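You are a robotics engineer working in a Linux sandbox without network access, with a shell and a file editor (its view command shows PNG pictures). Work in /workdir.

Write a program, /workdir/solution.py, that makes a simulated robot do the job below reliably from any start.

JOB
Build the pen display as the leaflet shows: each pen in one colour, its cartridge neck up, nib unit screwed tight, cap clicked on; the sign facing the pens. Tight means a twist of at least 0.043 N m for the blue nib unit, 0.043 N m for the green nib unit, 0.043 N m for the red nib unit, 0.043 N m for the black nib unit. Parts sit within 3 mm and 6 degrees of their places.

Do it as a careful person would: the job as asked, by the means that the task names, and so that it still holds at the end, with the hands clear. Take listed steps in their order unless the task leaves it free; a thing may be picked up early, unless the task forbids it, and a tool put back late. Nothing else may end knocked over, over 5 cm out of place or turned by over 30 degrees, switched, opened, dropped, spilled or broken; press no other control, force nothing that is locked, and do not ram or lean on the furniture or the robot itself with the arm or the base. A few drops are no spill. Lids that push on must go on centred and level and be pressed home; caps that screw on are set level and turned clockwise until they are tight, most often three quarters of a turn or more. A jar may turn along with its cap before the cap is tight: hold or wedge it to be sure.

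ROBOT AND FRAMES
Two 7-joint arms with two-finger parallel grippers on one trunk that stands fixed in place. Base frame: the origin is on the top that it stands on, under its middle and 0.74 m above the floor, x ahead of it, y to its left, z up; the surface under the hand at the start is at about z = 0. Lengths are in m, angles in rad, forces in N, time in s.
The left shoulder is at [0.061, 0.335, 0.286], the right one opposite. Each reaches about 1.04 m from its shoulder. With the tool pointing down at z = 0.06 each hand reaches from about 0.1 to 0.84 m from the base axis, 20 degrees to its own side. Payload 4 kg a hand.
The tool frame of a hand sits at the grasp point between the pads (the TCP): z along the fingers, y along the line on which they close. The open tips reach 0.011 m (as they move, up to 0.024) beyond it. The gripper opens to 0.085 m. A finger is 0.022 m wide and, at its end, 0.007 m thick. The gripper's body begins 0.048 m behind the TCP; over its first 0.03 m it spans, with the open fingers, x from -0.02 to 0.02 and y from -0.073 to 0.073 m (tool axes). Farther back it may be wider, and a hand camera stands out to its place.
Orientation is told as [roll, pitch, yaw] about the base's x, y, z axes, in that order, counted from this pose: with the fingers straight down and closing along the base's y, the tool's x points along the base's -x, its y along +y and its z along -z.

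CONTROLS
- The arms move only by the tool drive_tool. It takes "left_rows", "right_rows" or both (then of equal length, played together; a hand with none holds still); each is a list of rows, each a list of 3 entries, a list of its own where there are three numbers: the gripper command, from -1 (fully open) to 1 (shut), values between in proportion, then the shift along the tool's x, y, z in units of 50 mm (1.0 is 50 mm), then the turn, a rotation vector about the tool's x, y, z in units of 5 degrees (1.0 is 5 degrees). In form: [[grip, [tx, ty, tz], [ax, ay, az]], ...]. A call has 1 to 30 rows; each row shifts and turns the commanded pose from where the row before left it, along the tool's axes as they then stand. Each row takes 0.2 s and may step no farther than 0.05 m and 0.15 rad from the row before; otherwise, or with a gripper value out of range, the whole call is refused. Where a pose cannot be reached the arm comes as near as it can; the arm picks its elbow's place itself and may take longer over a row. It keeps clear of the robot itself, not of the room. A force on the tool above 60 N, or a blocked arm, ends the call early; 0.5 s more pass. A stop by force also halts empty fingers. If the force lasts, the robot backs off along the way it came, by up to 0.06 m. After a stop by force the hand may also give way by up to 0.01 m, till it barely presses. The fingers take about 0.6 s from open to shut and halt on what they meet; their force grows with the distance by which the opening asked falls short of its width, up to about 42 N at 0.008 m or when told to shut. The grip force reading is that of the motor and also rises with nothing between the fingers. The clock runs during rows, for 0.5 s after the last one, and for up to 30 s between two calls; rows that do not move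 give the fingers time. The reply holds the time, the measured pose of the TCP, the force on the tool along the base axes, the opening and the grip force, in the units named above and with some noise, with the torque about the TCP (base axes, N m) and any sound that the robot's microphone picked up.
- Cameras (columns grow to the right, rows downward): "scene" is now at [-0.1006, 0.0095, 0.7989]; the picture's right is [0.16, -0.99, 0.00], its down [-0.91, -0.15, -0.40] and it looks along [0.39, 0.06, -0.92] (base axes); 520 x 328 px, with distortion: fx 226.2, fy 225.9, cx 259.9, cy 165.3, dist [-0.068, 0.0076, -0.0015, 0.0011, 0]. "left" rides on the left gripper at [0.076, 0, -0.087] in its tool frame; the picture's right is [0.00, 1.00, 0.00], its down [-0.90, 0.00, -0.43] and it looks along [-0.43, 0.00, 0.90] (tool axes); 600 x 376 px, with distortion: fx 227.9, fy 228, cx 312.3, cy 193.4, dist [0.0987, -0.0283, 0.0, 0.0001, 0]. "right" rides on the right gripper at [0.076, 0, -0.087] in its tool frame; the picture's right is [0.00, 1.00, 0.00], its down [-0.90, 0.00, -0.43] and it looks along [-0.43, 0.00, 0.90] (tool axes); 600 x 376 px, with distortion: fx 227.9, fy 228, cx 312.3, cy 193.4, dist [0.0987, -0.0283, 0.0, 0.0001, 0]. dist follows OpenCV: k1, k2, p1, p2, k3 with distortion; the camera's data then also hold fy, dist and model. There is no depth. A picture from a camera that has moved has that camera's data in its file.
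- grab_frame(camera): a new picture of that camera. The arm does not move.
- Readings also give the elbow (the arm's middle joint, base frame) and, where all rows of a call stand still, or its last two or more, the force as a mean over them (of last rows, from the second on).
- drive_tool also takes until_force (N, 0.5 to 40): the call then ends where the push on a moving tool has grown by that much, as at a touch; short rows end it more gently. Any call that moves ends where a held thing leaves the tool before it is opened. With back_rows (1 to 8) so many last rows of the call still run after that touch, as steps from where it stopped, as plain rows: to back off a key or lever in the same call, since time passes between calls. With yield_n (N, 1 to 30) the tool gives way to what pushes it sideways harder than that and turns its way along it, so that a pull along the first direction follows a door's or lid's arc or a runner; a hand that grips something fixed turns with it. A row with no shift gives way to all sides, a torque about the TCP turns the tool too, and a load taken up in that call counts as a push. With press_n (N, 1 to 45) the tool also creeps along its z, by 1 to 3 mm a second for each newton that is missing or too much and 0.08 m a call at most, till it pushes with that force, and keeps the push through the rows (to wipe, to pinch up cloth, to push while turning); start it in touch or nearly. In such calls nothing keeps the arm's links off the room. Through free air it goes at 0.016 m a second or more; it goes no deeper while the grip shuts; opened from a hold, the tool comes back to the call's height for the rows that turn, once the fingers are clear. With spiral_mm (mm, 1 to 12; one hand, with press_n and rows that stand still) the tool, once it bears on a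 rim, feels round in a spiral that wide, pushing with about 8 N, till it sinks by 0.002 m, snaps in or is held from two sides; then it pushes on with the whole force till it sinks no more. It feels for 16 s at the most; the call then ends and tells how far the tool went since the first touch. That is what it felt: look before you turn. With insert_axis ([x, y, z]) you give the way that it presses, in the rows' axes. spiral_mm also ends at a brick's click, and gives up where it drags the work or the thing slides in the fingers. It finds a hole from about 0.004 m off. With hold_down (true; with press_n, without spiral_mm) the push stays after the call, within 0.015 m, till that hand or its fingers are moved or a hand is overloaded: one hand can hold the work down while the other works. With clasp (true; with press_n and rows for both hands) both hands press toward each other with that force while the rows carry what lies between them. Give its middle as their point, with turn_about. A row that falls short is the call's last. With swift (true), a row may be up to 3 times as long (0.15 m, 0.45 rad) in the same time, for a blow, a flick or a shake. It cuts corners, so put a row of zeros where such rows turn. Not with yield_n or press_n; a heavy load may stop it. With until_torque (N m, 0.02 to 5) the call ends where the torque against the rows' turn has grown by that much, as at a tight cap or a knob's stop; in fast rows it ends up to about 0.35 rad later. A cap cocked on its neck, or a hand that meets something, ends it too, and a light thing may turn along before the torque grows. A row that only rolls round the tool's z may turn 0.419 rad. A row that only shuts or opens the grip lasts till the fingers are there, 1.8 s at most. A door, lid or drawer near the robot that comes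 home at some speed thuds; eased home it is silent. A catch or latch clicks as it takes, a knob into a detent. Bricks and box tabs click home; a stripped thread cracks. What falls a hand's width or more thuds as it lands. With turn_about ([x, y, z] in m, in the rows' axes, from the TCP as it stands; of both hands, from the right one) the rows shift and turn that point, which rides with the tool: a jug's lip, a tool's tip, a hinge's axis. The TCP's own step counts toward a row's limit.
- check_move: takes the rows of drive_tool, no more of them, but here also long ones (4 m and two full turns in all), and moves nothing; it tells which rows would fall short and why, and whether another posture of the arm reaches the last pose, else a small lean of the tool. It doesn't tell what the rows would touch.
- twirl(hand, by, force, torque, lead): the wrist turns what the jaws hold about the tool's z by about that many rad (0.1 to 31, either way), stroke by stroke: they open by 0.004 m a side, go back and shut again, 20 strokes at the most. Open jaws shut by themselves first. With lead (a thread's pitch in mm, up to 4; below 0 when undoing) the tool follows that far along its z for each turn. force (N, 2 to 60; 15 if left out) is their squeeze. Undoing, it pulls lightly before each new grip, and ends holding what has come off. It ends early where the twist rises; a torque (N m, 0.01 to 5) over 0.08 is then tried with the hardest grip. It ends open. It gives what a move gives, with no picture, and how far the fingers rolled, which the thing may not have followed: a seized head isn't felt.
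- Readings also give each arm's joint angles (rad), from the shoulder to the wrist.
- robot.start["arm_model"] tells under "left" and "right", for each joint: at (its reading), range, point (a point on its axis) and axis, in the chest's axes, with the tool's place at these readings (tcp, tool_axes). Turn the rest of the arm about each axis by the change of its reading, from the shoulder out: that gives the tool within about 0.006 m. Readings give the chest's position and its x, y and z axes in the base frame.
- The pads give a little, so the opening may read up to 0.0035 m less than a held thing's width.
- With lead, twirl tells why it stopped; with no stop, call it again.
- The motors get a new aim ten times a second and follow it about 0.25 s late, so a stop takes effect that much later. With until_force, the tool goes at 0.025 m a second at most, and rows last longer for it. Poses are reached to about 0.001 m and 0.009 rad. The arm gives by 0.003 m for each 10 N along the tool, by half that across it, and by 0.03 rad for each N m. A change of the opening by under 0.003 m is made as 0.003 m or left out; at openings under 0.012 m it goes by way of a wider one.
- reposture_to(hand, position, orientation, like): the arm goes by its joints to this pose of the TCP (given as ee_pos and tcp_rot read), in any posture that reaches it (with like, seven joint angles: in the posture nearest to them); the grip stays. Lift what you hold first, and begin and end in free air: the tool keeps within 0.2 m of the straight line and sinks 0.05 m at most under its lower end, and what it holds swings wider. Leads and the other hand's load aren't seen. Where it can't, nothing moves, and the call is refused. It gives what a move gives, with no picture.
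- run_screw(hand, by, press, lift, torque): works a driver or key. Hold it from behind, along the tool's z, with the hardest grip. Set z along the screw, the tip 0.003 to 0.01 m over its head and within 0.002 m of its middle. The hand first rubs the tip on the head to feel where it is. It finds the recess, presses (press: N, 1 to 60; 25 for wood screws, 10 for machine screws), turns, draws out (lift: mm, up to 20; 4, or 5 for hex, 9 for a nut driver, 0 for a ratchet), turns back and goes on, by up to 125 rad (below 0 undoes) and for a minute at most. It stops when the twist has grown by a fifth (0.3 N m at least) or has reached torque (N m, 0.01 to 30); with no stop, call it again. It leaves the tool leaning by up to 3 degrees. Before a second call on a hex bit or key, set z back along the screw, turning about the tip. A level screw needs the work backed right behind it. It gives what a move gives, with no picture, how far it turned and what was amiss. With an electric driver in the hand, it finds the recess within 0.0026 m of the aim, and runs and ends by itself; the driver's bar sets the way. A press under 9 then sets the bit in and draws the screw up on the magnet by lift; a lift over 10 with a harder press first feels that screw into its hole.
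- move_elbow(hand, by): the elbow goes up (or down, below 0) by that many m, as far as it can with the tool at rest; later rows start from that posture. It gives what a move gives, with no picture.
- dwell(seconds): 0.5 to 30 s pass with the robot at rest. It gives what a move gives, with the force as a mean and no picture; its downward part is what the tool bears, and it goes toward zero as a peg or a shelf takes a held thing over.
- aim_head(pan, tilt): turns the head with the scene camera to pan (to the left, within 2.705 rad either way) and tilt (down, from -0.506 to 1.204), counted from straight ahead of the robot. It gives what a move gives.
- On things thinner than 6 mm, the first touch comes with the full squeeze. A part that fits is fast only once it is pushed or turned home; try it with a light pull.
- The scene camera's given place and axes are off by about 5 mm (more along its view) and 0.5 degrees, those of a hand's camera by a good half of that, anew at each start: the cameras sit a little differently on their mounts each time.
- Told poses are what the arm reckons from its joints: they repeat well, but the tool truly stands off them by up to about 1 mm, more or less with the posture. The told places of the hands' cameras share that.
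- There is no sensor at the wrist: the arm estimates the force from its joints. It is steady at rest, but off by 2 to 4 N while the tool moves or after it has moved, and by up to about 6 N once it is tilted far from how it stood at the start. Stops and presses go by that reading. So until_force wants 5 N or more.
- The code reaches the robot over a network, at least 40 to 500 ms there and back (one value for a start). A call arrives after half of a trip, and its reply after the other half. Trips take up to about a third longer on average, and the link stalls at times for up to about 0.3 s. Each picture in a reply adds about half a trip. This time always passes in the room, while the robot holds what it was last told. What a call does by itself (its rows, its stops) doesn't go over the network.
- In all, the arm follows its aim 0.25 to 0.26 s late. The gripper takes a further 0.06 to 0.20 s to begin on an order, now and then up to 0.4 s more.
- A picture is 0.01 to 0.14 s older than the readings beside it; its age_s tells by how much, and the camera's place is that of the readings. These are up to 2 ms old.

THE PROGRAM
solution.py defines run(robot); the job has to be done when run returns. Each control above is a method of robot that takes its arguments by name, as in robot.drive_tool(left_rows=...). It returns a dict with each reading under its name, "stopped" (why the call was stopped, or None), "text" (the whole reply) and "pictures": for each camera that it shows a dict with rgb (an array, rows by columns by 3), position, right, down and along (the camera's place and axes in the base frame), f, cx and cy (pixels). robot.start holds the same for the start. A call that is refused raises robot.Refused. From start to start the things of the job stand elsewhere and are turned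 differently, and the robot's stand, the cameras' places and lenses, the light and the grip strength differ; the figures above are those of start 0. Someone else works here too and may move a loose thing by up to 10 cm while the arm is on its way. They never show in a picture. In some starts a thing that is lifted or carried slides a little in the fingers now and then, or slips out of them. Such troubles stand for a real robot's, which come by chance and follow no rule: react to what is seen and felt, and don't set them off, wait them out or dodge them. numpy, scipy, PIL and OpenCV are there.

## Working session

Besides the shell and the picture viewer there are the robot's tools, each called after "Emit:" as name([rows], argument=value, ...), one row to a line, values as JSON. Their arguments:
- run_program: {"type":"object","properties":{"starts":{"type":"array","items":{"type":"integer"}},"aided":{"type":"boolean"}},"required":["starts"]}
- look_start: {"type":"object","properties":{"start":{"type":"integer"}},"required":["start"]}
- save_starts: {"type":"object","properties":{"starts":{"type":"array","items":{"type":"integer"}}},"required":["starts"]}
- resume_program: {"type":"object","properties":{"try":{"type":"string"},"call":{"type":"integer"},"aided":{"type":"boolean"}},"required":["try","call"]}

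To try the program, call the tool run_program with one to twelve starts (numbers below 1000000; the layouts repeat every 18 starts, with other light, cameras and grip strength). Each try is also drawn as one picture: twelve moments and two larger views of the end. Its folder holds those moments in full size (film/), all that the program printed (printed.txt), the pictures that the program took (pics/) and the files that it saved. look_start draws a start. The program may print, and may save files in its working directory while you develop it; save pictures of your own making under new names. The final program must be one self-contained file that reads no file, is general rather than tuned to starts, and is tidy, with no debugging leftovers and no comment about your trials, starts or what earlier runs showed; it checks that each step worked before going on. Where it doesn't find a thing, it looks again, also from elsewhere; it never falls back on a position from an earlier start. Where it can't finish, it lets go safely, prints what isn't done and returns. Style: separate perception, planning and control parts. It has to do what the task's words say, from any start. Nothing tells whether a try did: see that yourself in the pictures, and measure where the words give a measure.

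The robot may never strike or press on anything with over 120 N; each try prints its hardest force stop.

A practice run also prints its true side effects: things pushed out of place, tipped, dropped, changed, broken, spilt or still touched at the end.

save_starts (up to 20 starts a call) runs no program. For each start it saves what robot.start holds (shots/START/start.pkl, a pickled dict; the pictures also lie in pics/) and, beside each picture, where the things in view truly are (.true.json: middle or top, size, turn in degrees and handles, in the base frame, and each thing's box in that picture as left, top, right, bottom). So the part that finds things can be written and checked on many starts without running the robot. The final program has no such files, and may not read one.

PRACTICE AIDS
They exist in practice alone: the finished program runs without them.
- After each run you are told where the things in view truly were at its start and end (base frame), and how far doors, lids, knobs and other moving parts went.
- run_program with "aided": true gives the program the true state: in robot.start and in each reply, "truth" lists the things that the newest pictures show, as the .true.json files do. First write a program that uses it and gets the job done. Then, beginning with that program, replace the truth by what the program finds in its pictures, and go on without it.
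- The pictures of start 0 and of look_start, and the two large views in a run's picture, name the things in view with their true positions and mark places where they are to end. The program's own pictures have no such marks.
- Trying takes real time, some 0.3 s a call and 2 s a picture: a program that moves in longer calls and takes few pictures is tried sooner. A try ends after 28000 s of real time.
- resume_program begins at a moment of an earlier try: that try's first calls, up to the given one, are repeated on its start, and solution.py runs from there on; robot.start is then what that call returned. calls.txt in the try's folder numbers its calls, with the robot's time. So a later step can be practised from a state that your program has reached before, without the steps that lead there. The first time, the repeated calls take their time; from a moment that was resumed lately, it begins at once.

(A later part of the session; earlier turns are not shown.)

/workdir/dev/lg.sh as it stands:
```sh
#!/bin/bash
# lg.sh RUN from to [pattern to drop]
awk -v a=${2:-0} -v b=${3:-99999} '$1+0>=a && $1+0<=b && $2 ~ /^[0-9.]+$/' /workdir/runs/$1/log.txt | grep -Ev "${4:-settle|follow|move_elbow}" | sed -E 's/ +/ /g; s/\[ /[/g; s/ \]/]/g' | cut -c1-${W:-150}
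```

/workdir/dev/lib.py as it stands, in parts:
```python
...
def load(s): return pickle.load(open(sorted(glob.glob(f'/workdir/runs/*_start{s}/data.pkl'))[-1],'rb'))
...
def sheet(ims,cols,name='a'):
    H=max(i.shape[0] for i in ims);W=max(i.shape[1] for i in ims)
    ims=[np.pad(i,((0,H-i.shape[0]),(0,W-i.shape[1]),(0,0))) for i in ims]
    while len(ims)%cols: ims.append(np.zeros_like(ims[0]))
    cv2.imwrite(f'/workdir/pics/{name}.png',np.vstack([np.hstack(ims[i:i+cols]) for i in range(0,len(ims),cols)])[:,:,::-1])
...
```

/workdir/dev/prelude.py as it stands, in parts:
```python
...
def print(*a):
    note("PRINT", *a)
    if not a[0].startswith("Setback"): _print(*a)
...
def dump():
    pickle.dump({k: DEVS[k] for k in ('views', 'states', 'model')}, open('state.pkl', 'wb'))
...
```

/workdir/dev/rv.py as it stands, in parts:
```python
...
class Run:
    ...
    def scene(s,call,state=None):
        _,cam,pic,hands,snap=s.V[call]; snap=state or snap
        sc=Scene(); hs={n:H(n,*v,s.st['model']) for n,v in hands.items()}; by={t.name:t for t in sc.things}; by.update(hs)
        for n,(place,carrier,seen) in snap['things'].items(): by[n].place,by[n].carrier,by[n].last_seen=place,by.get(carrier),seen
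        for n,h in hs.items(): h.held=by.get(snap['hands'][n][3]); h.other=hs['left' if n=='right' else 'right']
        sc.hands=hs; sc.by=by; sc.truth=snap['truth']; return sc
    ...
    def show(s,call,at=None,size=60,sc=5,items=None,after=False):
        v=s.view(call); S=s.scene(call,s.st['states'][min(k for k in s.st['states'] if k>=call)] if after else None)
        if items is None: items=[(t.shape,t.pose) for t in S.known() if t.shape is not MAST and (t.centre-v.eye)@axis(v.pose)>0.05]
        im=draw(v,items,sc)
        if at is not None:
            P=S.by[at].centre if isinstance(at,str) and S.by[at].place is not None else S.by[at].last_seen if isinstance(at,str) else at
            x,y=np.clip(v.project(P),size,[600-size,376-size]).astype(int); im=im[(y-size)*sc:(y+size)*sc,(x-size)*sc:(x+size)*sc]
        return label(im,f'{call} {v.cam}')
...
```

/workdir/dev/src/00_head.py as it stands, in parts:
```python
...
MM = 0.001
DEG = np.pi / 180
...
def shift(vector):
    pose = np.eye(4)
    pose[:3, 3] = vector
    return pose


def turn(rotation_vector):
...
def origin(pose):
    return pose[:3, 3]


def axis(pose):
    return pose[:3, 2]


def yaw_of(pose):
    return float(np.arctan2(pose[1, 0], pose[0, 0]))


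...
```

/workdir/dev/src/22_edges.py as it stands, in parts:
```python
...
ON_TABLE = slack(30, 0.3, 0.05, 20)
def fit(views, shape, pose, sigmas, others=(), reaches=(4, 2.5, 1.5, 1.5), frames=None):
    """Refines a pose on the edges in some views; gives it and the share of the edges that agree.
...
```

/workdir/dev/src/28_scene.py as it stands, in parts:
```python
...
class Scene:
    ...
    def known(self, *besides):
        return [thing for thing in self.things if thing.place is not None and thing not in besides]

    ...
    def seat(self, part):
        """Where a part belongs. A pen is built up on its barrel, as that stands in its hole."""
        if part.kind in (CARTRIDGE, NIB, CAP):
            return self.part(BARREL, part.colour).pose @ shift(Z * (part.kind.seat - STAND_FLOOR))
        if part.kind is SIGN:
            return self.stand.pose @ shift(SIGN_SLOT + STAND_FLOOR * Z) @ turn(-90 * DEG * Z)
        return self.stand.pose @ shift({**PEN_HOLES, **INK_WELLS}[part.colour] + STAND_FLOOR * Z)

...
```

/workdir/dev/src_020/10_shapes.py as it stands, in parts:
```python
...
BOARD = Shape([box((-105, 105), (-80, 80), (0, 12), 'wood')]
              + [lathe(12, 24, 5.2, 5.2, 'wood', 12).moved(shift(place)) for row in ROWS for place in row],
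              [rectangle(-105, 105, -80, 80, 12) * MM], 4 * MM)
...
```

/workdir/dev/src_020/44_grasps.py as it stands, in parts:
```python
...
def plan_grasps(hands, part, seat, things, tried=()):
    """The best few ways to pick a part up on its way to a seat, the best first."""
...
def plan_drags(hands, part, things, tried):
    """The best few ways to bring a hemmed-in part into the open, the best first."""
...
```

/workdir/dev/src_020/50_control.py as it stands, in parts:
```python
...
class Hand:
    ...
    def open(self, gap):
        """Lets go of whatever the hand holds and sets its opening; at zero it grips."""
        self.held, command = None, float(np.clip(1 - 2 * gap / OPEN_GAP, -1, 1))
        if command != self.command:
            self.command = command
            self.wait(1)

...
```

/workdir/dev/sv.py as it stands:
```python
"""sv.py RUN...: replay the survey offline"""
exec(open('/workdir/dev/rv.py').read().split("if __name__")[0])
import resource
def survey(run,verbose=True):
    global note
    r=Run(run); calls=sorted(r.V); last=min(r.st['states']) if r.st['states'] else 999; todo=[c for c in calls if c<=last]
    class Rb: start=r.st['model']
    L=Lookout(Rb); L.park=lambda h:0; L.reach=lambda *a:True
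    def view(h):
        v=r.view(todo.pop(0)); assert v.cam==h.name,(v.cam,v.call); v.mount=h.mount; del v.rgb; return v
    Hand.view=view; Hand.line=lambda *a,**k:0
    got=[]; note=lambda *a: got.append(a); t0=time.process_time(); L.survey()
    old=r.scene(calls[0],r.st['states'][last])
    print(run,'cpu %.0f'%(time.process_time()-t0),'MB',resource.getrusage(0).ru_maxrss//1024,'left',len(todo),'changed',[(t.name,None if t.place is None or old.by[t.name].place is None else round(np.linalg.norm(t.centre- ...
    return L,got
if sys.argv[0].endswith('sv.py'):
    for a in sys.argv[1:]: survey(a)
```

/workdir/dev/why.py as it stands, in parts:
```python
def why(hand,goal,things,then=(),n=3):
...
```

```bash
cd /workdir/dev; for r in 55 45 46; do echo "== $r"; ./sm.sh 020_start$r; done; grep -n "black nib" ../runs/020_start55/log.txt | sed -E 's/ +/ /g' | cut -c1-170 | head -30
```

```text
== 55
|145 red.B Til sp . . . |chk . . . . |chk . . |638 blu.N TTiilttt |742 bla.N T <769 the fingers did not close on the black nib unit.> <800 called for another approach.> R821 !827 check right hand would fall short: row 7, 8, 9, 10; !828 check right hand would fall short: row 7, 8, 9, 10; !829 check right hand would fall short: row 7, 8, 9, 10; P867 <896 there was no way to the black nib unit.>* !906 left reposture_to []; !907 right reposture_to []; <914 there was no way to the black nib unit.>* !930 left reposture_to []; !931 right reposture_to []; <936 there was no way to the black nib unit.>* !952 left reposture_to []; !953 right reposture_to []; <958 there was no way to the black nib unit.>* !974 left reposture_to []; !975 right reposture_to []; <980 there was no way to the black nib unit.>* !996 left reposture_to []; !997 right reposture_to []; <1002 there was no way to the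 black nib unit.>* !1018 left reposture_to []; !1019 right reposture_to []; <1024 there was no way to the black nib unit.>* !1040 left reposture_to []; !1041 right reposture_to []; <1046 there was no way to the black nib unit.>* !1062 left reposture_to []; !1063 right reposture_to []; <1068 there was no way to the black nib unit.>* <1083 done: blue nib unit, green nib unit, red nib unit, black nib unit, blu>
== 45
. . . . |chk . . . . |chk . . |668 blu.N TTiilttt |775 gre.N <795 no way was found to take hold of the green nib unit.>* !814 left reposture_to []; !817 right reposture_to []; <834 no way was found to take hold of the green nib unit.>* !891 left reposture_to []; !894 right reposture_to []; <911 no way was found to take hold of the green nib unit.>* !965 left reposture_to []; !968 right reposture_to []; <985 no way was found to take hold of the green nib unit.>* !1039 left reposture_to []; !1042 right reposture_to []; <1058 no way was found to take hold of the green nib unit.>* !1114 left reposture_to []; !1117 right reposture_to []; <1134 no way was found to take hold of the green nib unit.>* !1192 left reposture_to []; !1195 right reposture_to []; <1212 no way was found to take hold of the green nib unit.>* !1268 left reposture_to []; !1271 right reposture_to []; <1288 no way was found to take hold of the green nib unit.>* !1344 left reposture_to []; !1347 right reposture_to []; <1363 no way was found to take hold of the green nib unit.>* !1418 left reposture_to []; !1421 right reposture_to []; <1438 no way was found to take hold of the green nib unit.>* !1494 left reposture_to []; !1497 right reposture_to []; <1514 no way was found to take hold of the green nib unit.>* <1535 done: blue nib unit, green nib unit, red nib unit, black nib unit, blu>
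== 46
|158 blu.B Til sp . . . |chk . . . . |chk |489 blu.N Tiiillllllttt . |678 gre.N T~0.53 !700 right drive_tool stopped in row 5 (right hand): th; <700 slipped out of the fingers.> |700 red.N P715 |734 gre.N <750 no way was found to take hold of the green nib unit.> P765 P800 |820 red.N P835 P873 T~0.50 iilttt |973 gre.N <992 no way was found to take hold of the green nib unit.> P1008 P1044 <1093 was not where it had been seen.> P1110 <1147 no way was found to take hold of the green nib unit.>* !1166 left reposture_to []; !1169 right reposture_to []; <1190 no way was found to take hold of the green nib unit.> <1201 called for another approach.> <1206 there was no way to the green nib unit.> P1227 R1270 P1312 <1340 called for another approach.> <1359 no way was found to take hold of the green nib unit.> !1360 left reposture_to []; !1363 right reposture_to []; <1381 no way was found to take hold of the green nib unit.>* !1430 left reposture_to []; !1433 right reposture_to []; <1451 no way was found to take hold of the green nib unit.>* !1500 left reposture_to []; !1503 right reposture_to []; <1521 no way was found to take hold of the green nib unit.>* !1570 left reposture_to []; !1573 right reposture_to []; <1591 no way was found to take hold of the green nib unit.>* !1640 left reposture_to []; !1643 right reposture_to []; <1661 no way was found to take hold of the green nib unit.>* !1710 left reposture_to []; !1713 right reposture_to []; <1731 no way was found to take hold of the green nib unit.> <1733 done: blue nib unit, green nib unit, red nib unit, black nib unit, blu>
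38: 145 211.1 found black nib unit 0.54 at [ 137.79 -263.54 6.93] tilt 97 err [2.79 2.46 0.93] tt 99
354: 742 1361.0 == black nib unit 1
358: 752 1388.7 confirm black nib unit 0.53 True at [ 155.68 -276.51 25.32] tilt 0 err [ 20.68 -10.51 19.32] tt 99
359: 755 1394.0 take black nib unit right 6.32 3.37 4.00 26.40
367: 769 1414.9 PRINT Setback: the fingers did not close on the black nib unit.
368: 769 1414.9 == black nib unit 2
373: 795 1447.3 found black nib unit 0.65 at [ 138.11 -263.38 7.24] tilt 101 err [3.11 2.62 1.24] tt 99
374: 795 1447.3 == black nib unit 3
376: 800 1459.6 confirm black nib unit 0.52 True at [ 135.76 -257.85 10.21] tilt 89 err [0.76 8.15 4.21] tt 99
377: 800 1459.6 PRINT Setback: the black nib unit called for another approach.
378: 800 1459.6 == black nib unit 4
382: 815 1497.0 confirm black nib unit 0.56 True at [ 135.91 -266.13 6.34] tilt 100 err [ 0.91 -0.13 0.34] tt 99
387: 821 1511.0 drag black nib unit left True 10.61 [-16.51 -7.18 0. ] False [-0.32 1.53 3.53]
393: 833 1530.8 == black nib unit 5
397: 855 1555.3 found black nib unit 0.56 at [ 134.31 -265.49 6.9 ] tilt 100 err [-0.69 0.51 0.9 ] tt 98
398: 855 1555.3 == black nib unit 6
400: 860 1567.6 confirm black nib unit 0.53 True at [ 136.37 -246.68 16.95] tilt 70 err [ 1.37 19.32 10.95] tt 98
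405: 867 1578.2 drag black nib unit right False 10.43 [-16.55 45.06 0. ] True [ 0.2 -0.71 -1.94]
409: 889 1608.0 found black nib unit 0.51 at [ 134.89 -266.04 8.42] tilt 110 err [-1.11 -0.04 2.42] tt 99
410: 889 1608.0 == black nib unit 7
411: 896 1624.0 PRINT Setback: there was no way to the black nib unit.
412: 896 1624.0 == black nib unit 8
413: 900 1627.5 PRINT Setback: there was no way to the black nib unit.
414: 900 1627.5 == black nib unit 9
419: 914 1658.3 PRINT Setback: there was no way to the black nib unit.
420: 914 1658.3 == black nib unit 10
421: 918 1662.0 PRINT Setback: there was no way to the black nib unit.
422: 918 1662.0 == black nib unit 11
423: 922 1665.7 PRINT Setback: there was no way to the black nib unit.
424: 922 1665.7 == black nib unit 12
```

```bash
cd /workdir/dev; export OMP_NUM_THREADS=1 OPENBLAS_NUM_THREADS=1; ./lg.sh 020_start55 742 905 'settle|move_elbow' | cut -c1-140 | head -60; cat > t.py <<'E'
exec(open('/workdir/dev/rv.py').read().split("if __name__")[0])
r=Run('020_start55'); cs=[c for c in sorted(r.V) if 742<c<=752 or 795<c<=815 or 855<c<=860]; print(cs)
sheet([r.show(c,np.array([.135,-.266,.007]),55,4,items=[]) for c in cs],4)
E
python t.py
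```

```text
 742 1361.0 == black nib unit 1
 752 1388.7 follow peg board 1.00 [-0.16 -0.85 -0.09]
 752 1388.7 confirm black nib unit 0.53 True at [155.68 -276.51 25.32] tilt 0 err [20.68 -10.51 19.32] tt 99
 755 1394.0 take black nib unit right 6.32 3.37 4.00 26.40
 761 1402.5 shut 0.00 12.40 [0. 0.39 0.58]
 769 1414.9 follow peg board 0.99 [-0.27 -0.3 -0.02]
 769 1414.9 PRINT Setback: the fingers did not close on the black nib unit.
 769 1414.9 == black nib unit 2
 773 1418.0 follow peg board 1.00 [-0.32 0.2 0.01]
 795 1447.3 follow peg board 0.99 [0.08 0.67 -0.02]
 795 1447.3 found black nib unit 0.65 at [138.11 -263.38 7.24] tilt 101 err [3.11 2.62 1.24] tt 99
 795 1447.3 == black nib unit 3
 800 1459.6 follow peg board 1.00 [-1.14 1.01 0.64]
 800 1459.6 confirm black nib unit 0.52 True at [135.76 -257.85 10.21] tilt 89 err [0.76 8.15 4.21] tt 99
 800 1459.6 PRINT Setback: the black nib unit called for another approach.
 800 1459.6 == black nib unit 4
 815 1497.0 follow peg board 1.00 [2.26 -1.93 0.22]
 815 1497.0 confirm black nib unit 0.56 True at [135.91 -266.13 6.34] tilt 100 err [0.91 -0.13 0.34] tt 99
 821 1511.0 drag black nib unit left True 10.61 [-16.51 -7.18 0.] False [-0.32 1.53 3.53]
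 827 1522.9 ! check right hand would fall short: row 7, 8, 9, 10 (row 7: the arm would meet the robot's body; short by 0.022 m and 0.052 rad
 828 1522.9 ! check right hand would fall short: row 7, 8, 9, 10, 11 (row 7: the arm would meet the robot's body; short by 0.022 m and 0.052
 829 1522.9 ! check right hand would fall short: row 7, 8, 9, 10, 11, 12 (row 7: the arm would meet the robot's body; short by 0.021 m and 0
 833 1530.8 follow peg board 1.00 [-1.22 -0.31 -0.07]
 833 1530.8 == black nib unit 5
 837 1534.0 follow peg board 1.00 [-0.15 -0.03 0.04]
 855 1555.3 follow peg board 0.86 [-0.75 0. -0.2]
 855 1555.3 found black nib unit 0.56 at [134.31 -265.49 6.9] tilt 100 err [-0.69 0.51 0.9] tt 98
 855 1555.3 == black nib unit 6
 860 1567.6 follow peg board 1.00 [1.64 0.89 0.62]
 860 1567.6 confirm black nib unit 0.53 True at [136.37 -246.68 16.95] tilt 70 err [1.37 19.32 10.95] tt 98
 867 1578.2 drag black nib unit right False 10.43 [-16.55 45.06 0.] True [0.2 -0.71 -1.94]
 889 1608.0 follow peg board 0.91 [-1.31 -0.55 0.33]
 889 1608.0 found black nib unit 0.51 at [134.89 -266.04 8.42] tilt 110 err [-1.11 -0.04 2.42] tt 99
 889 1608.0 == black nib unit 7
 896 1624.0 PRINT Setback: there was no way to the black nib unit.
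 896 1624.0 == black nib unit 8
 900 1627.5 PRINT Setback: there was no way to the black nib unit.
 900 1627.5 == black nib unit 9
[752, 800, 811, 815, 860]
```

View /workdir/pics/a.png

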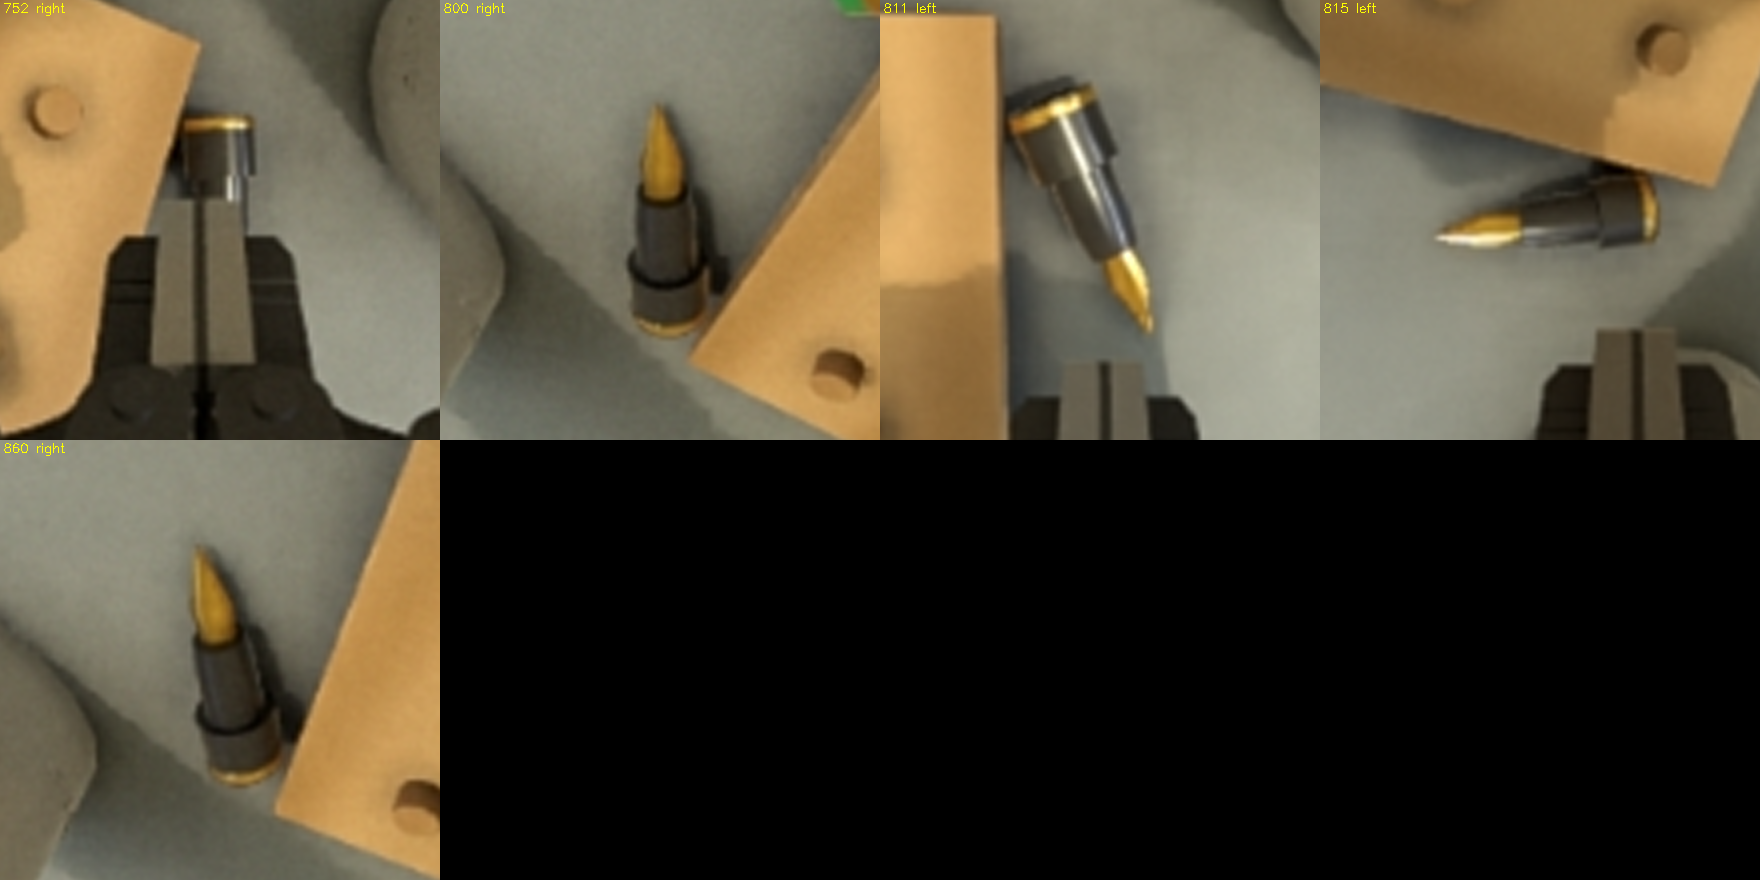

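```bash
cd /workdir/dev; export OMP_NUM_THREADS=1 OPENBLAS_NUM_THREADS=1; cat > t.py <<'E'
exec(open('/workdir/dev/rv.py').read().split("if __name__")[0])
ims=[]
for run,name,cs in (('020_start45','green nib unit',(780,790)),('020_start46','green nib unit',(690,745,985,1140,1355,1375))):
    r=Run(run)
    for c in cs:
        c=min(r.V,key=lambda k:abs(k-c)); t=r.V[c][4]['truth'][name]
        ims.append(r.show(c,np.array(t['centre']),73,3))
sheet(ims,4)
E
python t.py;  ./lg.sh 020_start46 678 1360 'settle|move_elbow|follow|==' | grep -E "green|drag" | cut -c1-150
```

```text
 690 1363.8 confirm green nib unit 0.63 True at [290.19 -231.08 13.32] tilt 77 err [0.19 0.92 -0.68] tt 78
 693 1368.3 take green nib unit right 17.70 0.53 11.58 33.00
 700 1379.5 PRINT Setback: the green nib unit slipped out of the fingers.
 715 1429.7 drag red nib unit right False 8.75 [32. 0.22 0.] False [-0.18 -0.41 0.74]
 734 1458.0 found green nib unit 0.54 at [297.92 -232.47 11.99] tilt 83 err [0.92 1.53 -0.01] tt 81
 750 1487.3 PRINT Setback: no way was found to take hold of the green nib unit.
 759 1502.5 confirm green nib unit 0.58 True at [298.71 -233.07 14.66] tilt 77 err [1.71 0.93 2.66] tt 81
 765 1516.2 drag green nib unit right False 16.00 [-7.61 -2.46 -0.] False [-0.61 0.59 0.19]
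 784 1545.7 found green nib unit 0.55 at [291.62 -233.83 11.69] tilt 85 err [1.62 1.17 -0.31] tt 81
 794 1571.4 confirm green nib unit 0.56 True at [291.31 -233.09 12.08] tilt 81 err [1.31 1.91 0.08] tt 81
 800 1583.6 drag green nib unit right False 17.06 [-7.93 -1.06 -0.] False [0.46 0.18 -0.27]
 820 1614.1 found green nib unit 0.55 at [284.45 -234.06 12.55] tilt 80 err [1.45 0.94 0.55] tt 81
 835 1675.2 drag red nib unit right False 8.07 [12. 0.31 0.] False [0.63 -0.35 -0.09]
 873 1762.2 drag red nib unit right False 6.07 [31.9 2.53 0.] False [-0.19 -0.18 0.03]
 992 2052.0 PRINT Setback: no way was found to take hold of the green nib unit.
1001 2070.7 confirm green nib unit 0.73 True at [284.4 -234.91 11.79] tilt 81 err [1.4 0.09 -0.21] tt 81
1008 2102.1 drag green nib unit right False 20.77 [7.9 1.26 0.] False [-1.17 -0.71 0.46]
1029 2134.5 found green nib unit 0.64 at [291.39 -234.34 11.38] tilt 83 err [1.39 0.66 -0.62] tt 81
1038 2151.7 confirm green nib unit 0.60 True at [291.6 -233.87 15.15] tilt 76 err [1.6 1.13 3.15] tt 81
1044 2163.5 drag green nib unit right False 10.24 [-23.3 -5.77 -0.] False [0.41 -0.28 0.67]
1067 2204.6 found green cap 0.73 at [302.81 -303.86 20.73] tilt 90 err [0.81 0.14 -0.27] tt 90
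1067 2204.6 found green nib unit 0.59 at [275.54 -238. 11.16] tilt 86 err [1.54 1. -0.84] tt 81
1076 2228.7 confirm green nib unit 0.21 False at [262.14 -241.28 14.3] tilt 87 err [-11.86 -2.28 2.3] tt 81
1093 2257.1 found green nib unit 0.56 at [274.94 -238.19 12.11] tilt 84 err [0.94 0.81 0.11] tt 81
1093 2257.1 PRINT Setback: the green nib unit was not where it had been seen.
1102 2289.8 confirm green nib unit 0.37 True at [275.59 -237.68 11.85] tilt 79 err [1.59 1.32 -0.15] tt 81
1110 2312.6 drag green nib unit right False 13.86 [-3.85 11.37 -0.] False [0.06 -0.74 -0.04]
1129 2344.8 found green nib unit 0.58 at [273.49 -229.89 11.05] tilt 87 err [0.49 1.11 0.05] tt 84
1147 2375.8 PRINT Setback: no way was found to take hold of the green nib unit.
1165 2404.7 PRINT Setback: no way was found to take hold of the green nib unit.
1190 2451.7 PRINT Setback: no way was found to take hold of the green nib unit.
1201 2482.7 confirm green nib unit 0.58 True at [273.27 -230.02 9.57] tilt 87 err [0.27 0.98 -1.43] tt 84
1201 2482.7 PRINT Setback: the green nib unit called for another approach.
1206 2505.1 PRINT Setback: there was no way to the green nib unit.
1219 2536.2 confirm green nib unit 0.54 True at [271.51 -231.96 10.04] tilt 86 err [-1.49 -0.96 -0.96] tt 84
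1227 2555.0 drag green nib unit left False 20.45 [-7.8 -1.8 -0.] False [-0.15 0.67 -0.06]
1253 2602.7 found green nib unit 0.63 at [262.16 -233.84 9.57] tilt 89 err [0.16 0.16 -1.43] tt 84
1264 2653.7 confirm green nib unit 0.60 True at [261.13 -234.81 11.32] tilt 86 err [-0.87 -0.81 0.32] tt 84
1270 2682.9 drag green nib unit left True 20.54 [5.05 6.2 0.] False [0.2 0.18 4.59]
1296 2729.3 found green nib unit 0.62 at [262.82 -233.54 10.18] tilt 88 err [0.82 0.46 -0.82] tt 84
1305 2769.1 confirm green nib unit 0.66 True at [262.87 -233.72 10.12] tilt 84 err [0.87 0.28 -0.88] tt 84
1312 2809.9 drag green nib unit right False 22.54 [13.82 8.07 0.] False [-0.43 0.03 0.85]
1331 2844.0 found green nib unit 0.67 at [266.08 -233.03 5.96] tilt 102 err [1.08 0.97 -0.04] tt 99
1340 2873.1 confirm green nib unit 0.62 True at [266.59 -234.02 8.92] tilt 89 err [1.59 -0.02 2.92] tt 99
1340 2873.1 PRINT Setback: the green nib unit called for another approach.
1359 2933.2 PRINT Setback: no way was found to take hold of the green nib unit.
```

View /workdir/pics/a.png

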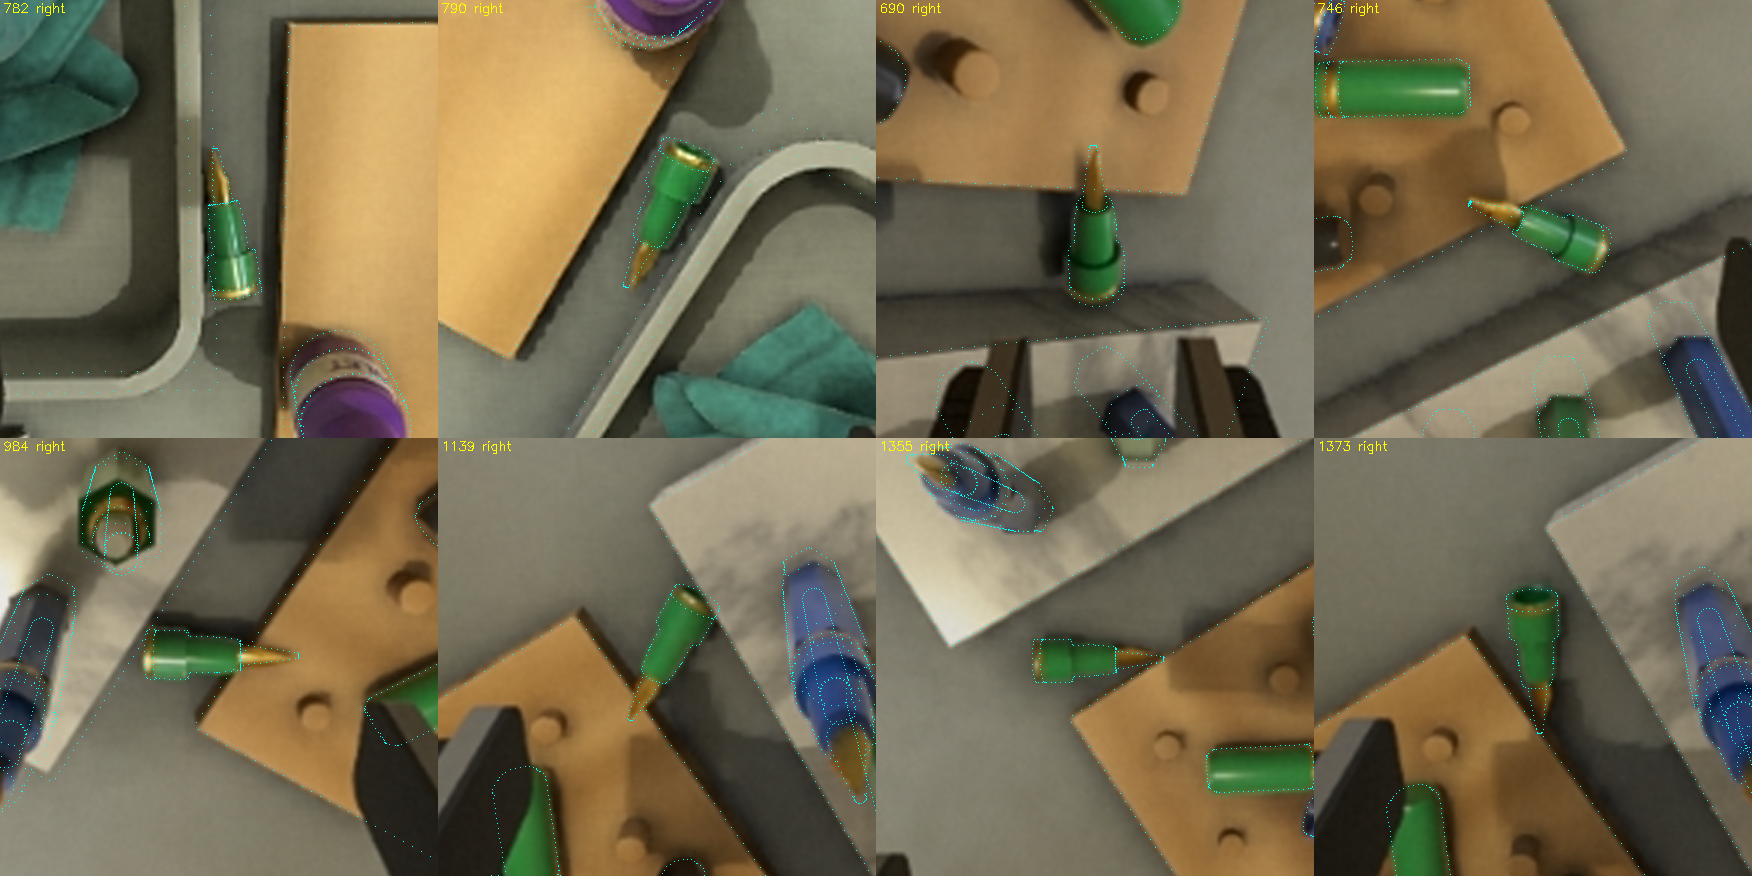

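```bash
cd /workdir/dev; export OMP_NUM_THREADS=1 OPENBLAS_NUM_THREADS=1; cat > t.py <<'E'
exec(open('/workdir/dev/rv.py').read().split("if __name__")[0])
for d in sorted(glob.glob('/workdir/runs/0[12][089]_start*')):
    try: st=pickle.load(open(d+'/state.pkl','rb'))['states']
    except Exception: continue
    out=os.path.basename(d)
    for n in ('peg board','rack','tray'):
        P=np.array([np.r_[origin(s['things'][n][0])[:2]/MM,yaw_of(s['things'][n][0])/DEG] for k,s in sorted(st.items()) if s['things'][n][0] is not None])
        if len(P): out+=f' | {n} {P[0].round(0)} range {np.ptp(P,axis=0).round(1)}'
    print(out)
E
python t.py; python - <<'E'
import json,glob
f=sorted(glob.glob('/workdir/shots/*/pics/*scene.true.json'))[0]
d=json.load(open(f)); print(f,[ (t['name']) for t in (d if isinstance(d,list) else d.get('things',d))])
E
cat /workdir/runs/020_start46/printed.txt | tail -5; ls /workdir/runs/020_start46 | head -20
```

```text
018_start2 | peg board [ 285. -400.  -90.] range [0. 0. 0.] | rack [285. 131. -90.] range [0.7 0.5 0. ] | tray [ 507. -544.  -90.] range [0. 0. 0.]
019_start18 | peg board [ 334. -300.  -90.] range [2.5 0.7 0.3] | rack [335. 230. -90.] range [1.1 2.  0.5] | tray [ 557. -445.  -90.] range [0. 0. 0.]
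019_start22 | peg board [ 335. -450.  -90.] range [0. 0. 0.] | rack [344.  72. -92.] range [1.  1.5 0.6] | tray [ 559. -593.  -90.] range [0. 0. 0.]
019_start23 | peg board [ 334. -350.  -90.] range [3.2 2.4 0.4] | rack [335. 180. -90.] range [1.2 2.  0.2] | tray [ 556. -494.  -90.] range [0. 0. 0.]
019_start25 | peg board [ 333. -399.  -90.] range [0. 0. 0.] | rack [335. 130. -89.] range [1.5 1.4 0.1] | tray [ 554. -546.  -92.] range [0. 0. 0.]
019_start26 | peg board [ 336. -300.  -90.] range [3.6 3.4 1.5] | rack [335. 230. -90.] range [0.6 1.5 0.2] | tray [ 558. -447.  -91.] range [0. 0. 0.]
019_start31 | peg board [ 285. -450.  -90.] range [2.8 2.1 1.6] | rack [284.  81. -90.] range [1.9 1.  0.2] | tray [ 507. -596.  -91.] range [0. 0. 0.]
019_start32 | peg board [ 336. -399.  -90.] range [5.5 3.  1.1] | rack [335. 130. -89.] range [1.2 1.5 0.1] | tray [ 561. -542.  -89.] range [0. 0. 0.]
019_start35 | peg board [ 335. -399.  -90.] range [0. 0. 0.] | rack [335. 130. -90.] range [0.4 1.2 0.2] | tray [ 558. -542.  -90.] range [0. 0. 0.]
020_start40 | peg board [ 336. -450.  -89.] range [7.  6.  2.4] | rack [343.  72. -92.] range [3.1 4.4 1.5] | tray [ 552. -600.  -94.] range [0. 0. 0.]
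020_start43 | peg board [ 335. -400.  -90.] range [0. 0. 0.] | rack [334. 130. -90.] range [1.2 1.2 0.2] | tray [ 559. -542.  -90.] range [0. 0. 0.]
020_start45 | peg board [ 285. -251.  -90.] range [3.5 2.5 1. ] | rack [295. 273. -94.] range [1.3 1.8 0.3] | tray [ 504. -399.  -90.] range [0. 0. 0.]
020_start46 | peg board [ 335. -346.  -92.] range [8.1 4.3 3.7] | rack [336. 180. -90.] range [1.8 1.2 0.2] | tray [ 558. -493.  -90.] range [0. 0. 0.]
020_start47 | peg board [ 336. -400.  -90.] range [2.7 2.  1. ] | rack [335. 130. -91.] range [1.6 1.7 0.3] | tray [ 559. -543.  -90.] range [0. 0. 0.]
020_start48 | peg board [ 335. -199.  -90.] range [2.9 3.8 0.9] | rack [338. 320. -92.] range [1.8 3.  0.3] | tray [ 557. -346.  -90.] range [0. 0. 0.]
020_start49 | peg board [ 285. -450.  -90.] range [1.1 1.7 0.3] | rack [286.  80. -91.] range [1.7 1.5 0.1] | tray [ 508. -593.  -90.] range [0. 0. 0.]
020_start51 | peg board [ 284. -301.  -90.] range [2.9 2.9 0.9] | rack [285. 230. -90.] range [1.3 1.  0.2] | tray [ 507. -442.  -89.] range [0. 0. 0.]
020_start52 | peg board [ 334. -399.  -90.] range [1.  1.8 0.5] | rack [335. 130. -90.] range [1.6 1.9 0.4] | tray [ 557. -542.  -90.] range [0. 0. 0.]
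020_start53 | peg board [ 336. -400.  -89.] range [0. 0. 0.] | rack [335. 130. -90.] range [1.3 0.6 0.1] | tray [ 558. -546.  -90.] range [0. 0. 0.]
020_start55 | peg board [ 234. -199.  -90.] range [2.2 2.3 0.9] | rack [235. 331. -90.] range [0.8 1.1 0.1] | tray [ 456. -345.  -90.] range [0. 0. 0.]
/workdir/shots/0/pics/000_scene.true.json ['pen stand', 'blue pen barrel', 'blue ink cartridge', 'green pen barrel', 'green ink cartridge', 'red pen barrel', 'red ink cartridge', 'black pen barrel', 'black ink cartridge', 'purple ink bottle', 'orange ink bottle', 'pen sign', 'blue nib unit', 'blue pen cap', 'green nib unit', 'green pen cap']
Not done: blue nib unit, green nib unit, red nib unit, black nib unit, blue cap, green cap, red cap, black cap, purple ink bottle, orange ink bottle, teal sign.
calls.txt
film
film.png
log.txt
pics
printed.txt
solution.py
state.pkl
```

```bash
cd /workdir/dev; export OMP_NUM_THREADS=1 OPENBLAS_NUM_THREADS=1; cat g4.py; cat > t.py <<'E'
exec(open('/workdir/dev/sv.py').read().split("if sys.argv[0]")[0])
for run in sys.argv[1:]:
    L,got=survey(run); S=L.scene
    pickle.dump({t.name:t.pose for t in S.known()},open(f'/workdir/dev/sc_{run[-2:]}.pkl','wb'))
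    print({t.name:(origin(t.pose)/MM).round(1).tolist()+[round(yaw_of(t.pose)/DEG,1)] for t in S.furniture})
    print([(g[1],round(g[2],2)) for g in got if g[0]=='found' and g[2]<0.5], [p.name for p in S.parts if p.place is None])
E
(python t.py 020_start45 020_start55 020_start43 020_start47 020_start48 020_start52 2>&1 | cut -c1-400 | grep -v changed > /tmp/o1 & python t.py 020_start46 020_start53 020_start40 020_start49 020_start51 2>&1 | cut -c1-400 | grep -v changed > /tmp/o2; wait); cat /tmp/o1 /tmp/o2
```

```text
exec(open('/workdir/dev/lib.py').read())
from multiprocessing import Pool
class Fake:
    def can_follow(s,p): return True
    def __init__(s,st,name):
        s.name=name; s.side=1 if name=='left' else -1
        s.arm=Arm(st['arm_model'][name],np.array(st['chest position']))
        s.joints=np.array(st[name+'_joint angles']); s.pose=rdpose(st,name); s.gap=0.03; s.held=None; s.pose=pose_along([.27,s.side*.56,.36],-Z,heading(s.side*30*DEG))
        s.home=pose_along([.33,s.side*.3,.36],-Z,X)
        s.parking=pose_along([.27,s.side*.56,.36],-Z,heading(180*DEG-s.side*20*DEG))
    def go(s,poses):
        s.joints=s.arm.follow(s.joints,poses)[-1]; s.pose=poses[-1]
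def scene(s):
    P=pickle.load(open(f'/workdir/dev/scene{s}.pkl','rb')); sc=Scene()
    for t in sc.things:
        if t.name in P: t.put(P[t.name])
    return sc
def job(s):
    st=load(s)['start']; sc=scene(s); H=[Fake(st,n) for n in('left','right')]; H[0].other,H[1].other=H[1],H[0]
    L=[]
    for p in sc.parts:
        t0=time.time(); G=plan_grasps(H,p,sc.seat(p),sc.known(p)); dt=time.time()-t0
        tilt=angle_between(axis(p.pose),Z)/DEG
        if not G: m=f'{p.name} NONE {p.centre*1000} tilt {tilt:.0f} ({dt:.0f}s)'
        else:
            g=G[0]; pl=inverse(g.grip.tool); top=upright_in_hand(pl); useful=top or takeover(p.kind,pl,g.grip.width) is not None
            m=f'{p.name} c{g.cost:.1f} {g.hand.name[0]} {"top" if top else "side"} {"" if useful else "USELESS"} room {g.room*1000:.1f} lean {angle_between(axis(g.tool),-Z)/DEG:.0f} ({dt:.0f}s)'
        if (not G or g.room<1.5*MM) and tilt>60:
            t0=time.time(); D=(plan_drags(H,p,sc.known(p),[])+[None])[0]
            m+=f' | drag {D and (D.hand.name[0],round(angle_between(axis(D.tool),-Z)/DEG),"roll" if D.rolling else "push",round(float(np.linalg.norm(D.move))*1000),round(float(D.cost),1))} ({time.time()-t0:.0f}s)'
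        if not G or g.room<1.5*MM:
            for b in sc.loose():
                if b is not p and np.linalg.norm(b.centre-p.centre)<.07:
                    G2=plan_grasps(H,p,sc.seat(p),sc.known(p,b)); G3=plan_grasps(H,b,sc.seat(b),sc.known(b))
                    if G2 and G2[0].room>1.5*MM: m+=f' | without {b.name}: c{G2[0].cost:.1f} room {G2[0].room*1000:.1f} (its own room {G3 and round(G3[0].room*1000,1)})'
        if not G or g.cost>7 or dt>3 or g.room<1.5*MM: L.append(m)
        p.put(sc.seat(p),sc.stand)
    return f'{s}: '+'\n    '.join(L)
if __name__=='__main__':
  with Pool(2) as p:
    for r in p.imap(job,[int(a) for a in sys.argv[1:]] or STARTS): print(r)
{'stand': [250.3, 27.0, -0.1, 26.3], 'leaflet': [560.4, 0.5, 1.9, -91.9], 'rack': [295.2, 272.9, 0.3, -94.4], 'peg board': [285.1, -250.5, -0.6, -89.9], 'tray': [508.3, -394.2, -2.4, -89.9]}
[('blue barrel', 0.49), ('blue cartridge', 0.38), ('red barrel', 0.39), ('black barrel', 0.39)] []
{'stand': [197.7, 123.9, 0.0, 4.9], 'leaflet': [517.0, 95.8, 2.2, -90.2], 'rack': [235.5, 330.6, 0.4, -89.9], 'peg board': [234.2, -199.6, 0.0, -90.1], 'tray': [456.5, -343.3, -2.3, -90.3]}
[('black barrel', 0.39)] []
{'stand': [337.1, -124.6, -0.2, 149.2], 'leaflet': [613.9, -131.2, 1.0, -87.9], 'rack': [334.4, 129.8, 0.1, -89.9], 'peg board': [335.1, -400.3, -0.6, -90.0], 'tray': [558.5, -542.3, -0.7, -90.0]}
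[('blue barrel', 0.47), ('black barrel', 0.31)] []
{'stand': [316.6, -116.1, 0.5, 169.8], 'leaflet': [600.8, -137.5, 1.3, -81.5], 'rack': [335.0, 130.3, 0.3, -90.0], 'peg board': [336.4, -399.7, -0.5, -89.9], 'tray': [559.3, -543.3, -1.9, -90.1]}
[('green cartridge', 0.49), ('black barrel', 0.33), ('black nib unit', 0.47)] []
{'stand': [302.2, 44.6, 0.3, 166.2], 'leaflet': [586.4, 40.2, 1.8, -91.3], 'rack': [338.4, 320.3, 0.2, -91.3], 'peg board': [335.3, -198.8, -0.5, -90.1], 'tray': [558.3, -342.7, -1.3, -89.8]}
[('blue barrel', 0.49), ('blue cartridge', 0.46), ('green cartridge', 0.35), ('black barrel', 0.37)] []
{'stand': [389.6, -122.0, 0.2, -100.6], 'leaflet': [611.3, -105.6, 1.5, -89.3], 'rack': [335.4, 130.3, -0.0, -89.9], 'peg board': [334.2, -399.3, -0.1, -90.0], 'tray': [557.2, -542.1, -2.1, -90.0]}
[('green cartridge', 0.41), ('red barrel', 0.47), ('black barrel', 0.3)] []
{'stand': [345.9, -143.0, 0.0, -1.3], 'leaflet': [613.8, -66.5, 0.8, -88.2], 'rack': [335.6, 179.5, 0.2, -90.0], 'peg board': [334.5, -346.2, -0.5, -91.5], 'tray': [559.1, -492.4, -3.3, -90.0]}
[('blue barrel', 0.32), ('blue cartridge', 0.37), ('green cartridge', 0.36), ('black barrel', 0.29), ('black nib unit', 0.48)] []
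{'stand': [303.8, -137.5, -0.0, -36.2], 'leaflet': [586.1, -114.0, 1.6, -83.3], 'rack': [335.5, 129.7, 0.2, -89.9], 'peg board': [336.2, -399.8, -0.5, -90.0], 'tray': [559.4, -541.6, -0.1, -90.0]}
[('green cartridge', 0.42), ('red barrel', 0.49), ('black barrel', 0.34)] []
{'stand': [263.7, -150.2, -0.2, -161.5], 'leaflet': [592.6, -185.1, 2.1, -97.5], 'rack': [343.0, 71.8, 0.3, -91.8], 'peg board': [335.1, -450.2, -0.6, -89.7], 'tray': [558.6, -593.2, -3.3, -90.0]}
[('black barrel', 0.46)] []
{'stand': [231.3, -162.3, -0.3, 3.1], 'leaflet': [559.8, -191.4, 1.9, -88.6], 'rack': [285.5, 79.9, 0.1, -90.0], 'peg board': [285.0, -449.7, -0.3, -90.0], 'tray': [507.7, -592.2, -0.7, -90.1]}
[('red barrel', 0.46), ('black barrel', 0.41), ('black nib unit', 0.48)] []
{'stand': [249.7, -45.1, 0.2, 8.2], 'leaflet': [554.4, -51.4, 1.6, -96.5], 'rack': [284.8, 230.1, 0.3, -90.0], 'peg board': [284.2, -301.0, -0.2, -90.1], 'tray': [506.9, -443.6, -2.9, -90.0]}
[('black barrel', 0.38), ('black cap', 0.44)] []
```

```bash
cd /workdir/dev; export OMP_NUM_THREADS=1 OPENBLAS_NUM_THREADS=1; cat > t.py <<'E'
exec(open('/workdir/dev/sv.py').read().split("if sys.argv[0]")[0])
r=Run('020_start46'); last=None; ims=[]
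for k,s in sorted(r.st['states'].items()):
    P=s['things']['peg board'][0]; x=np.r_[origin(P)[:2]/MM,yaw_of(P)/DEG].round(0)
    if last is None or abs(x-last).max()>1: print(k,x); last=x
for c in sorted(r.V):
    v=r.view(c)
    if (120<c<160 or 1340<c<1400) and v.cam=='right':
        S=r.scene(c); T=shift([.335,-.35,0])@turn(-90*DEG*Z); p,a=fit([v],BOARD,T,ON_TABLE,(),(12,8,5,3,2,1.5)); print(c,origin(p)/MM,yaw_of(p)/DEG,a)
E
python t.py
```

```text
158 [ 335. -346.  -92.]
618 [ 335. -348.  -92.]
700 [ 333. -346.  -92.]
734 [ 335. -346.  -91.]
784 [ 334. -348.  -91.]
1067 [ 328. -350.  -89.]
133 [ 335.98 -347.09   -0.19] -91.80569200133735 0.9534883720930233
138 [ 334.86 -347.06   -0.42] -91.91699715205891 0.98
143 [ 333.77 -347.03    0.06] -91.78317865491849 0.9813664596273292
150 [ 331.79 -345.09    0.46] -91.90949858321954 0.926829268292683
154 [ 334.4  -345.29   -0.24] -92.0582386787044 0.9463087248322147
158 [ 334.96 -345.43   -0.23] -91.96963152857323 0.9625
1345 [ 327.17 -350.     -0.22] -88.35129125125529 0.8849557522123894
1351 [ 325.76 -349.06    0.19] -88.32399064146507 0.9078947368421053
1355 [ 327.22 -349.47    0.06] -88.34177270043382 0.9177215189873418
1359 [ 327.45 -349.94   -0.45] -88.28847095891295 0.9841269841269841
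1367 [ 327.24 -349.82   -0.28] -88.30268866754106 0.9065420560747663
1373 [ 326.01 -349.01    0.31] -88.26971031140488 0.868421052631579
1377 [ 327.39 -349.59   -0.07] -88.3280545336867 0.9113924050632911
1381 [ 326.87 -349.78   -0.26] -88.31248721214098 0.9367088607594937
1385 [ 327.   -349.08    0.02] -88.24947492255505 0.8738738738738738
1389 [ 327.15 -349.88   -0.35] -88.29740799160771 0.9772727272727273
1393 [ 327.12 -350.2    -0.21] -88.22378906489291 0.9245283018867925
1397 [ 327.47 -348.99    0.15] -88.45060964978033 0.9054054054054054
```

```bash
cd /workdir/dev; export OMP_NUM_THREADS=1 OPENBLAS_NUM_THREADS=1; cat > t.py <<'E'
exec(open('/workdir/dev/rv.py').read().split("if __name__")[0]); exec(open('why.py').read())
r=Run('020_start55'); print(sorted(r.V)[-12:]); c=max(r.V); S=r.scene(c,r.st['states'][914]); p=S.by['black nib unit']; Hs=list(S.hands.values())
print(p.centre, [(h.name,origin(h.pose),h.joints) for h in Hs], Hs[1].arm.shoulder, Hs[1].arm.nearest, Hs[1].arm.hand)
tried=r.st['states'][914]['tried']['black nib unit']
G=plan_grasps(Hs,p,S.seat(p),S.known(p),tried); print([(g.hand.name[0],round(float(g.cost),1),round(float(g.room)/MM,1)) for g in G])
D=plan_drags(Hs,p,S.known(p),tried); print([(g.hand.name[0],round(float(g.cost),1),g.rolling) for g in D])
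for g in G[:3]+D[:4]:
    print(g.hand.name,axis(g.tool),g.tool[:3,0]); why(g.hand,g.stand_off,S.known(),[g.tool],2)
E
python t.py; sed -n '889,900p' ../runs/020_start55/calls.txt | cut -c1-150
```

```text
[1024, 1028, 1032, 1036, 1046, 1050, 1054, 1058, 1068, 1072, 1076, 1080]
[ 0.13 -0.27  0.01] [('left', array([ 0.14, -0.24,  0.07]), array([ 1.05,  0.8 , -0.57,  1.7 ,  0.76,  0.5 , -0.47])), ('right', array([ 0.27, -0.56,  0.36]), array([-0.71, -0.01,  0.12,  1.7 ,  0.  ,  1.45,  0.31]))] [ 0.06 -0.33  0.29] 0.24320879958908367 0.3095005815826523
[('l', 32.0, 2.4), ('l', 32.9, 1.5), ('l', 33.3, 1.7), ('l', 33.7, 1.3), ('l', 33.9, 1.4), ('l', 34.8, 1.0), ('l', 35.4, 0.6), ('l', 35.6, 0.5), ('l', 35.6, 0.4), ('l', 36.3, 2.4), ('l', 36.7, 0.2), ('l', 37.2, 1.5)]
[('r', 10.8, False), ('r', 10.8, False), ('r', 11.0, False), ('r', 11.0, False), ('r', 11.1, False), ('r', 11.1, False), ('r', 11.2, False), ('r', 11.3, False)]
left [ 0.65 -0.3  -0.7 ] [-0.2   0.81 -0.54]
  goal [('limb', -1.5)] ease 0.107 none
left [ 0.65 -0.3  -0.7 ] [-0.2   0.81 -0.54]
  goal [('limb', -1.5)] ease 0.107 none
left [ 0.65 -0.3  -0.7 ] [-0.2   0.81 -0.54]
  goal [('limb', -3.2)] ease 0.107 none
right [-0.27 -0.45 -0.85] [ 0.89  0.22 -0.4 ]
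  goal [('gripper', -8.5), ('wrist', -30.1)] ease 0.051 none
right [-0.27 -0.45 -0.85] [ 0.89  0.22 -0.4 ]
  goal [('gripper', -8.5), ('wrist', -30.1)] ease 0.051 none
right [-0.27 -0.45 -0.85] [ 0.89  0.22 -0.4 ]
  goal [('gripper', -8.5), ('wrist', -30.1)] ease 0.051 none
right [-0.27 -0.45 -0.85] [ 0.89  0.22 -0.4 ]
  goal [('gripper', -8.5), ('wrist', -30.1)] ease 0.051 none
889 1608.1 s grab_frame
890 1610.0 s check_move
891 1615.4 s drive_tool
892 1616.9 s drive_tool
893 1617.2 s check_move
894 1622.8 s drive_tool
895 1624.0 s dwell
896 1624.1 s grab_frame
897 1625.5 s check_move
898 1626.4 s drive_tool
899 1627.5 s dwell
900 1627.7 s grab_frame
```

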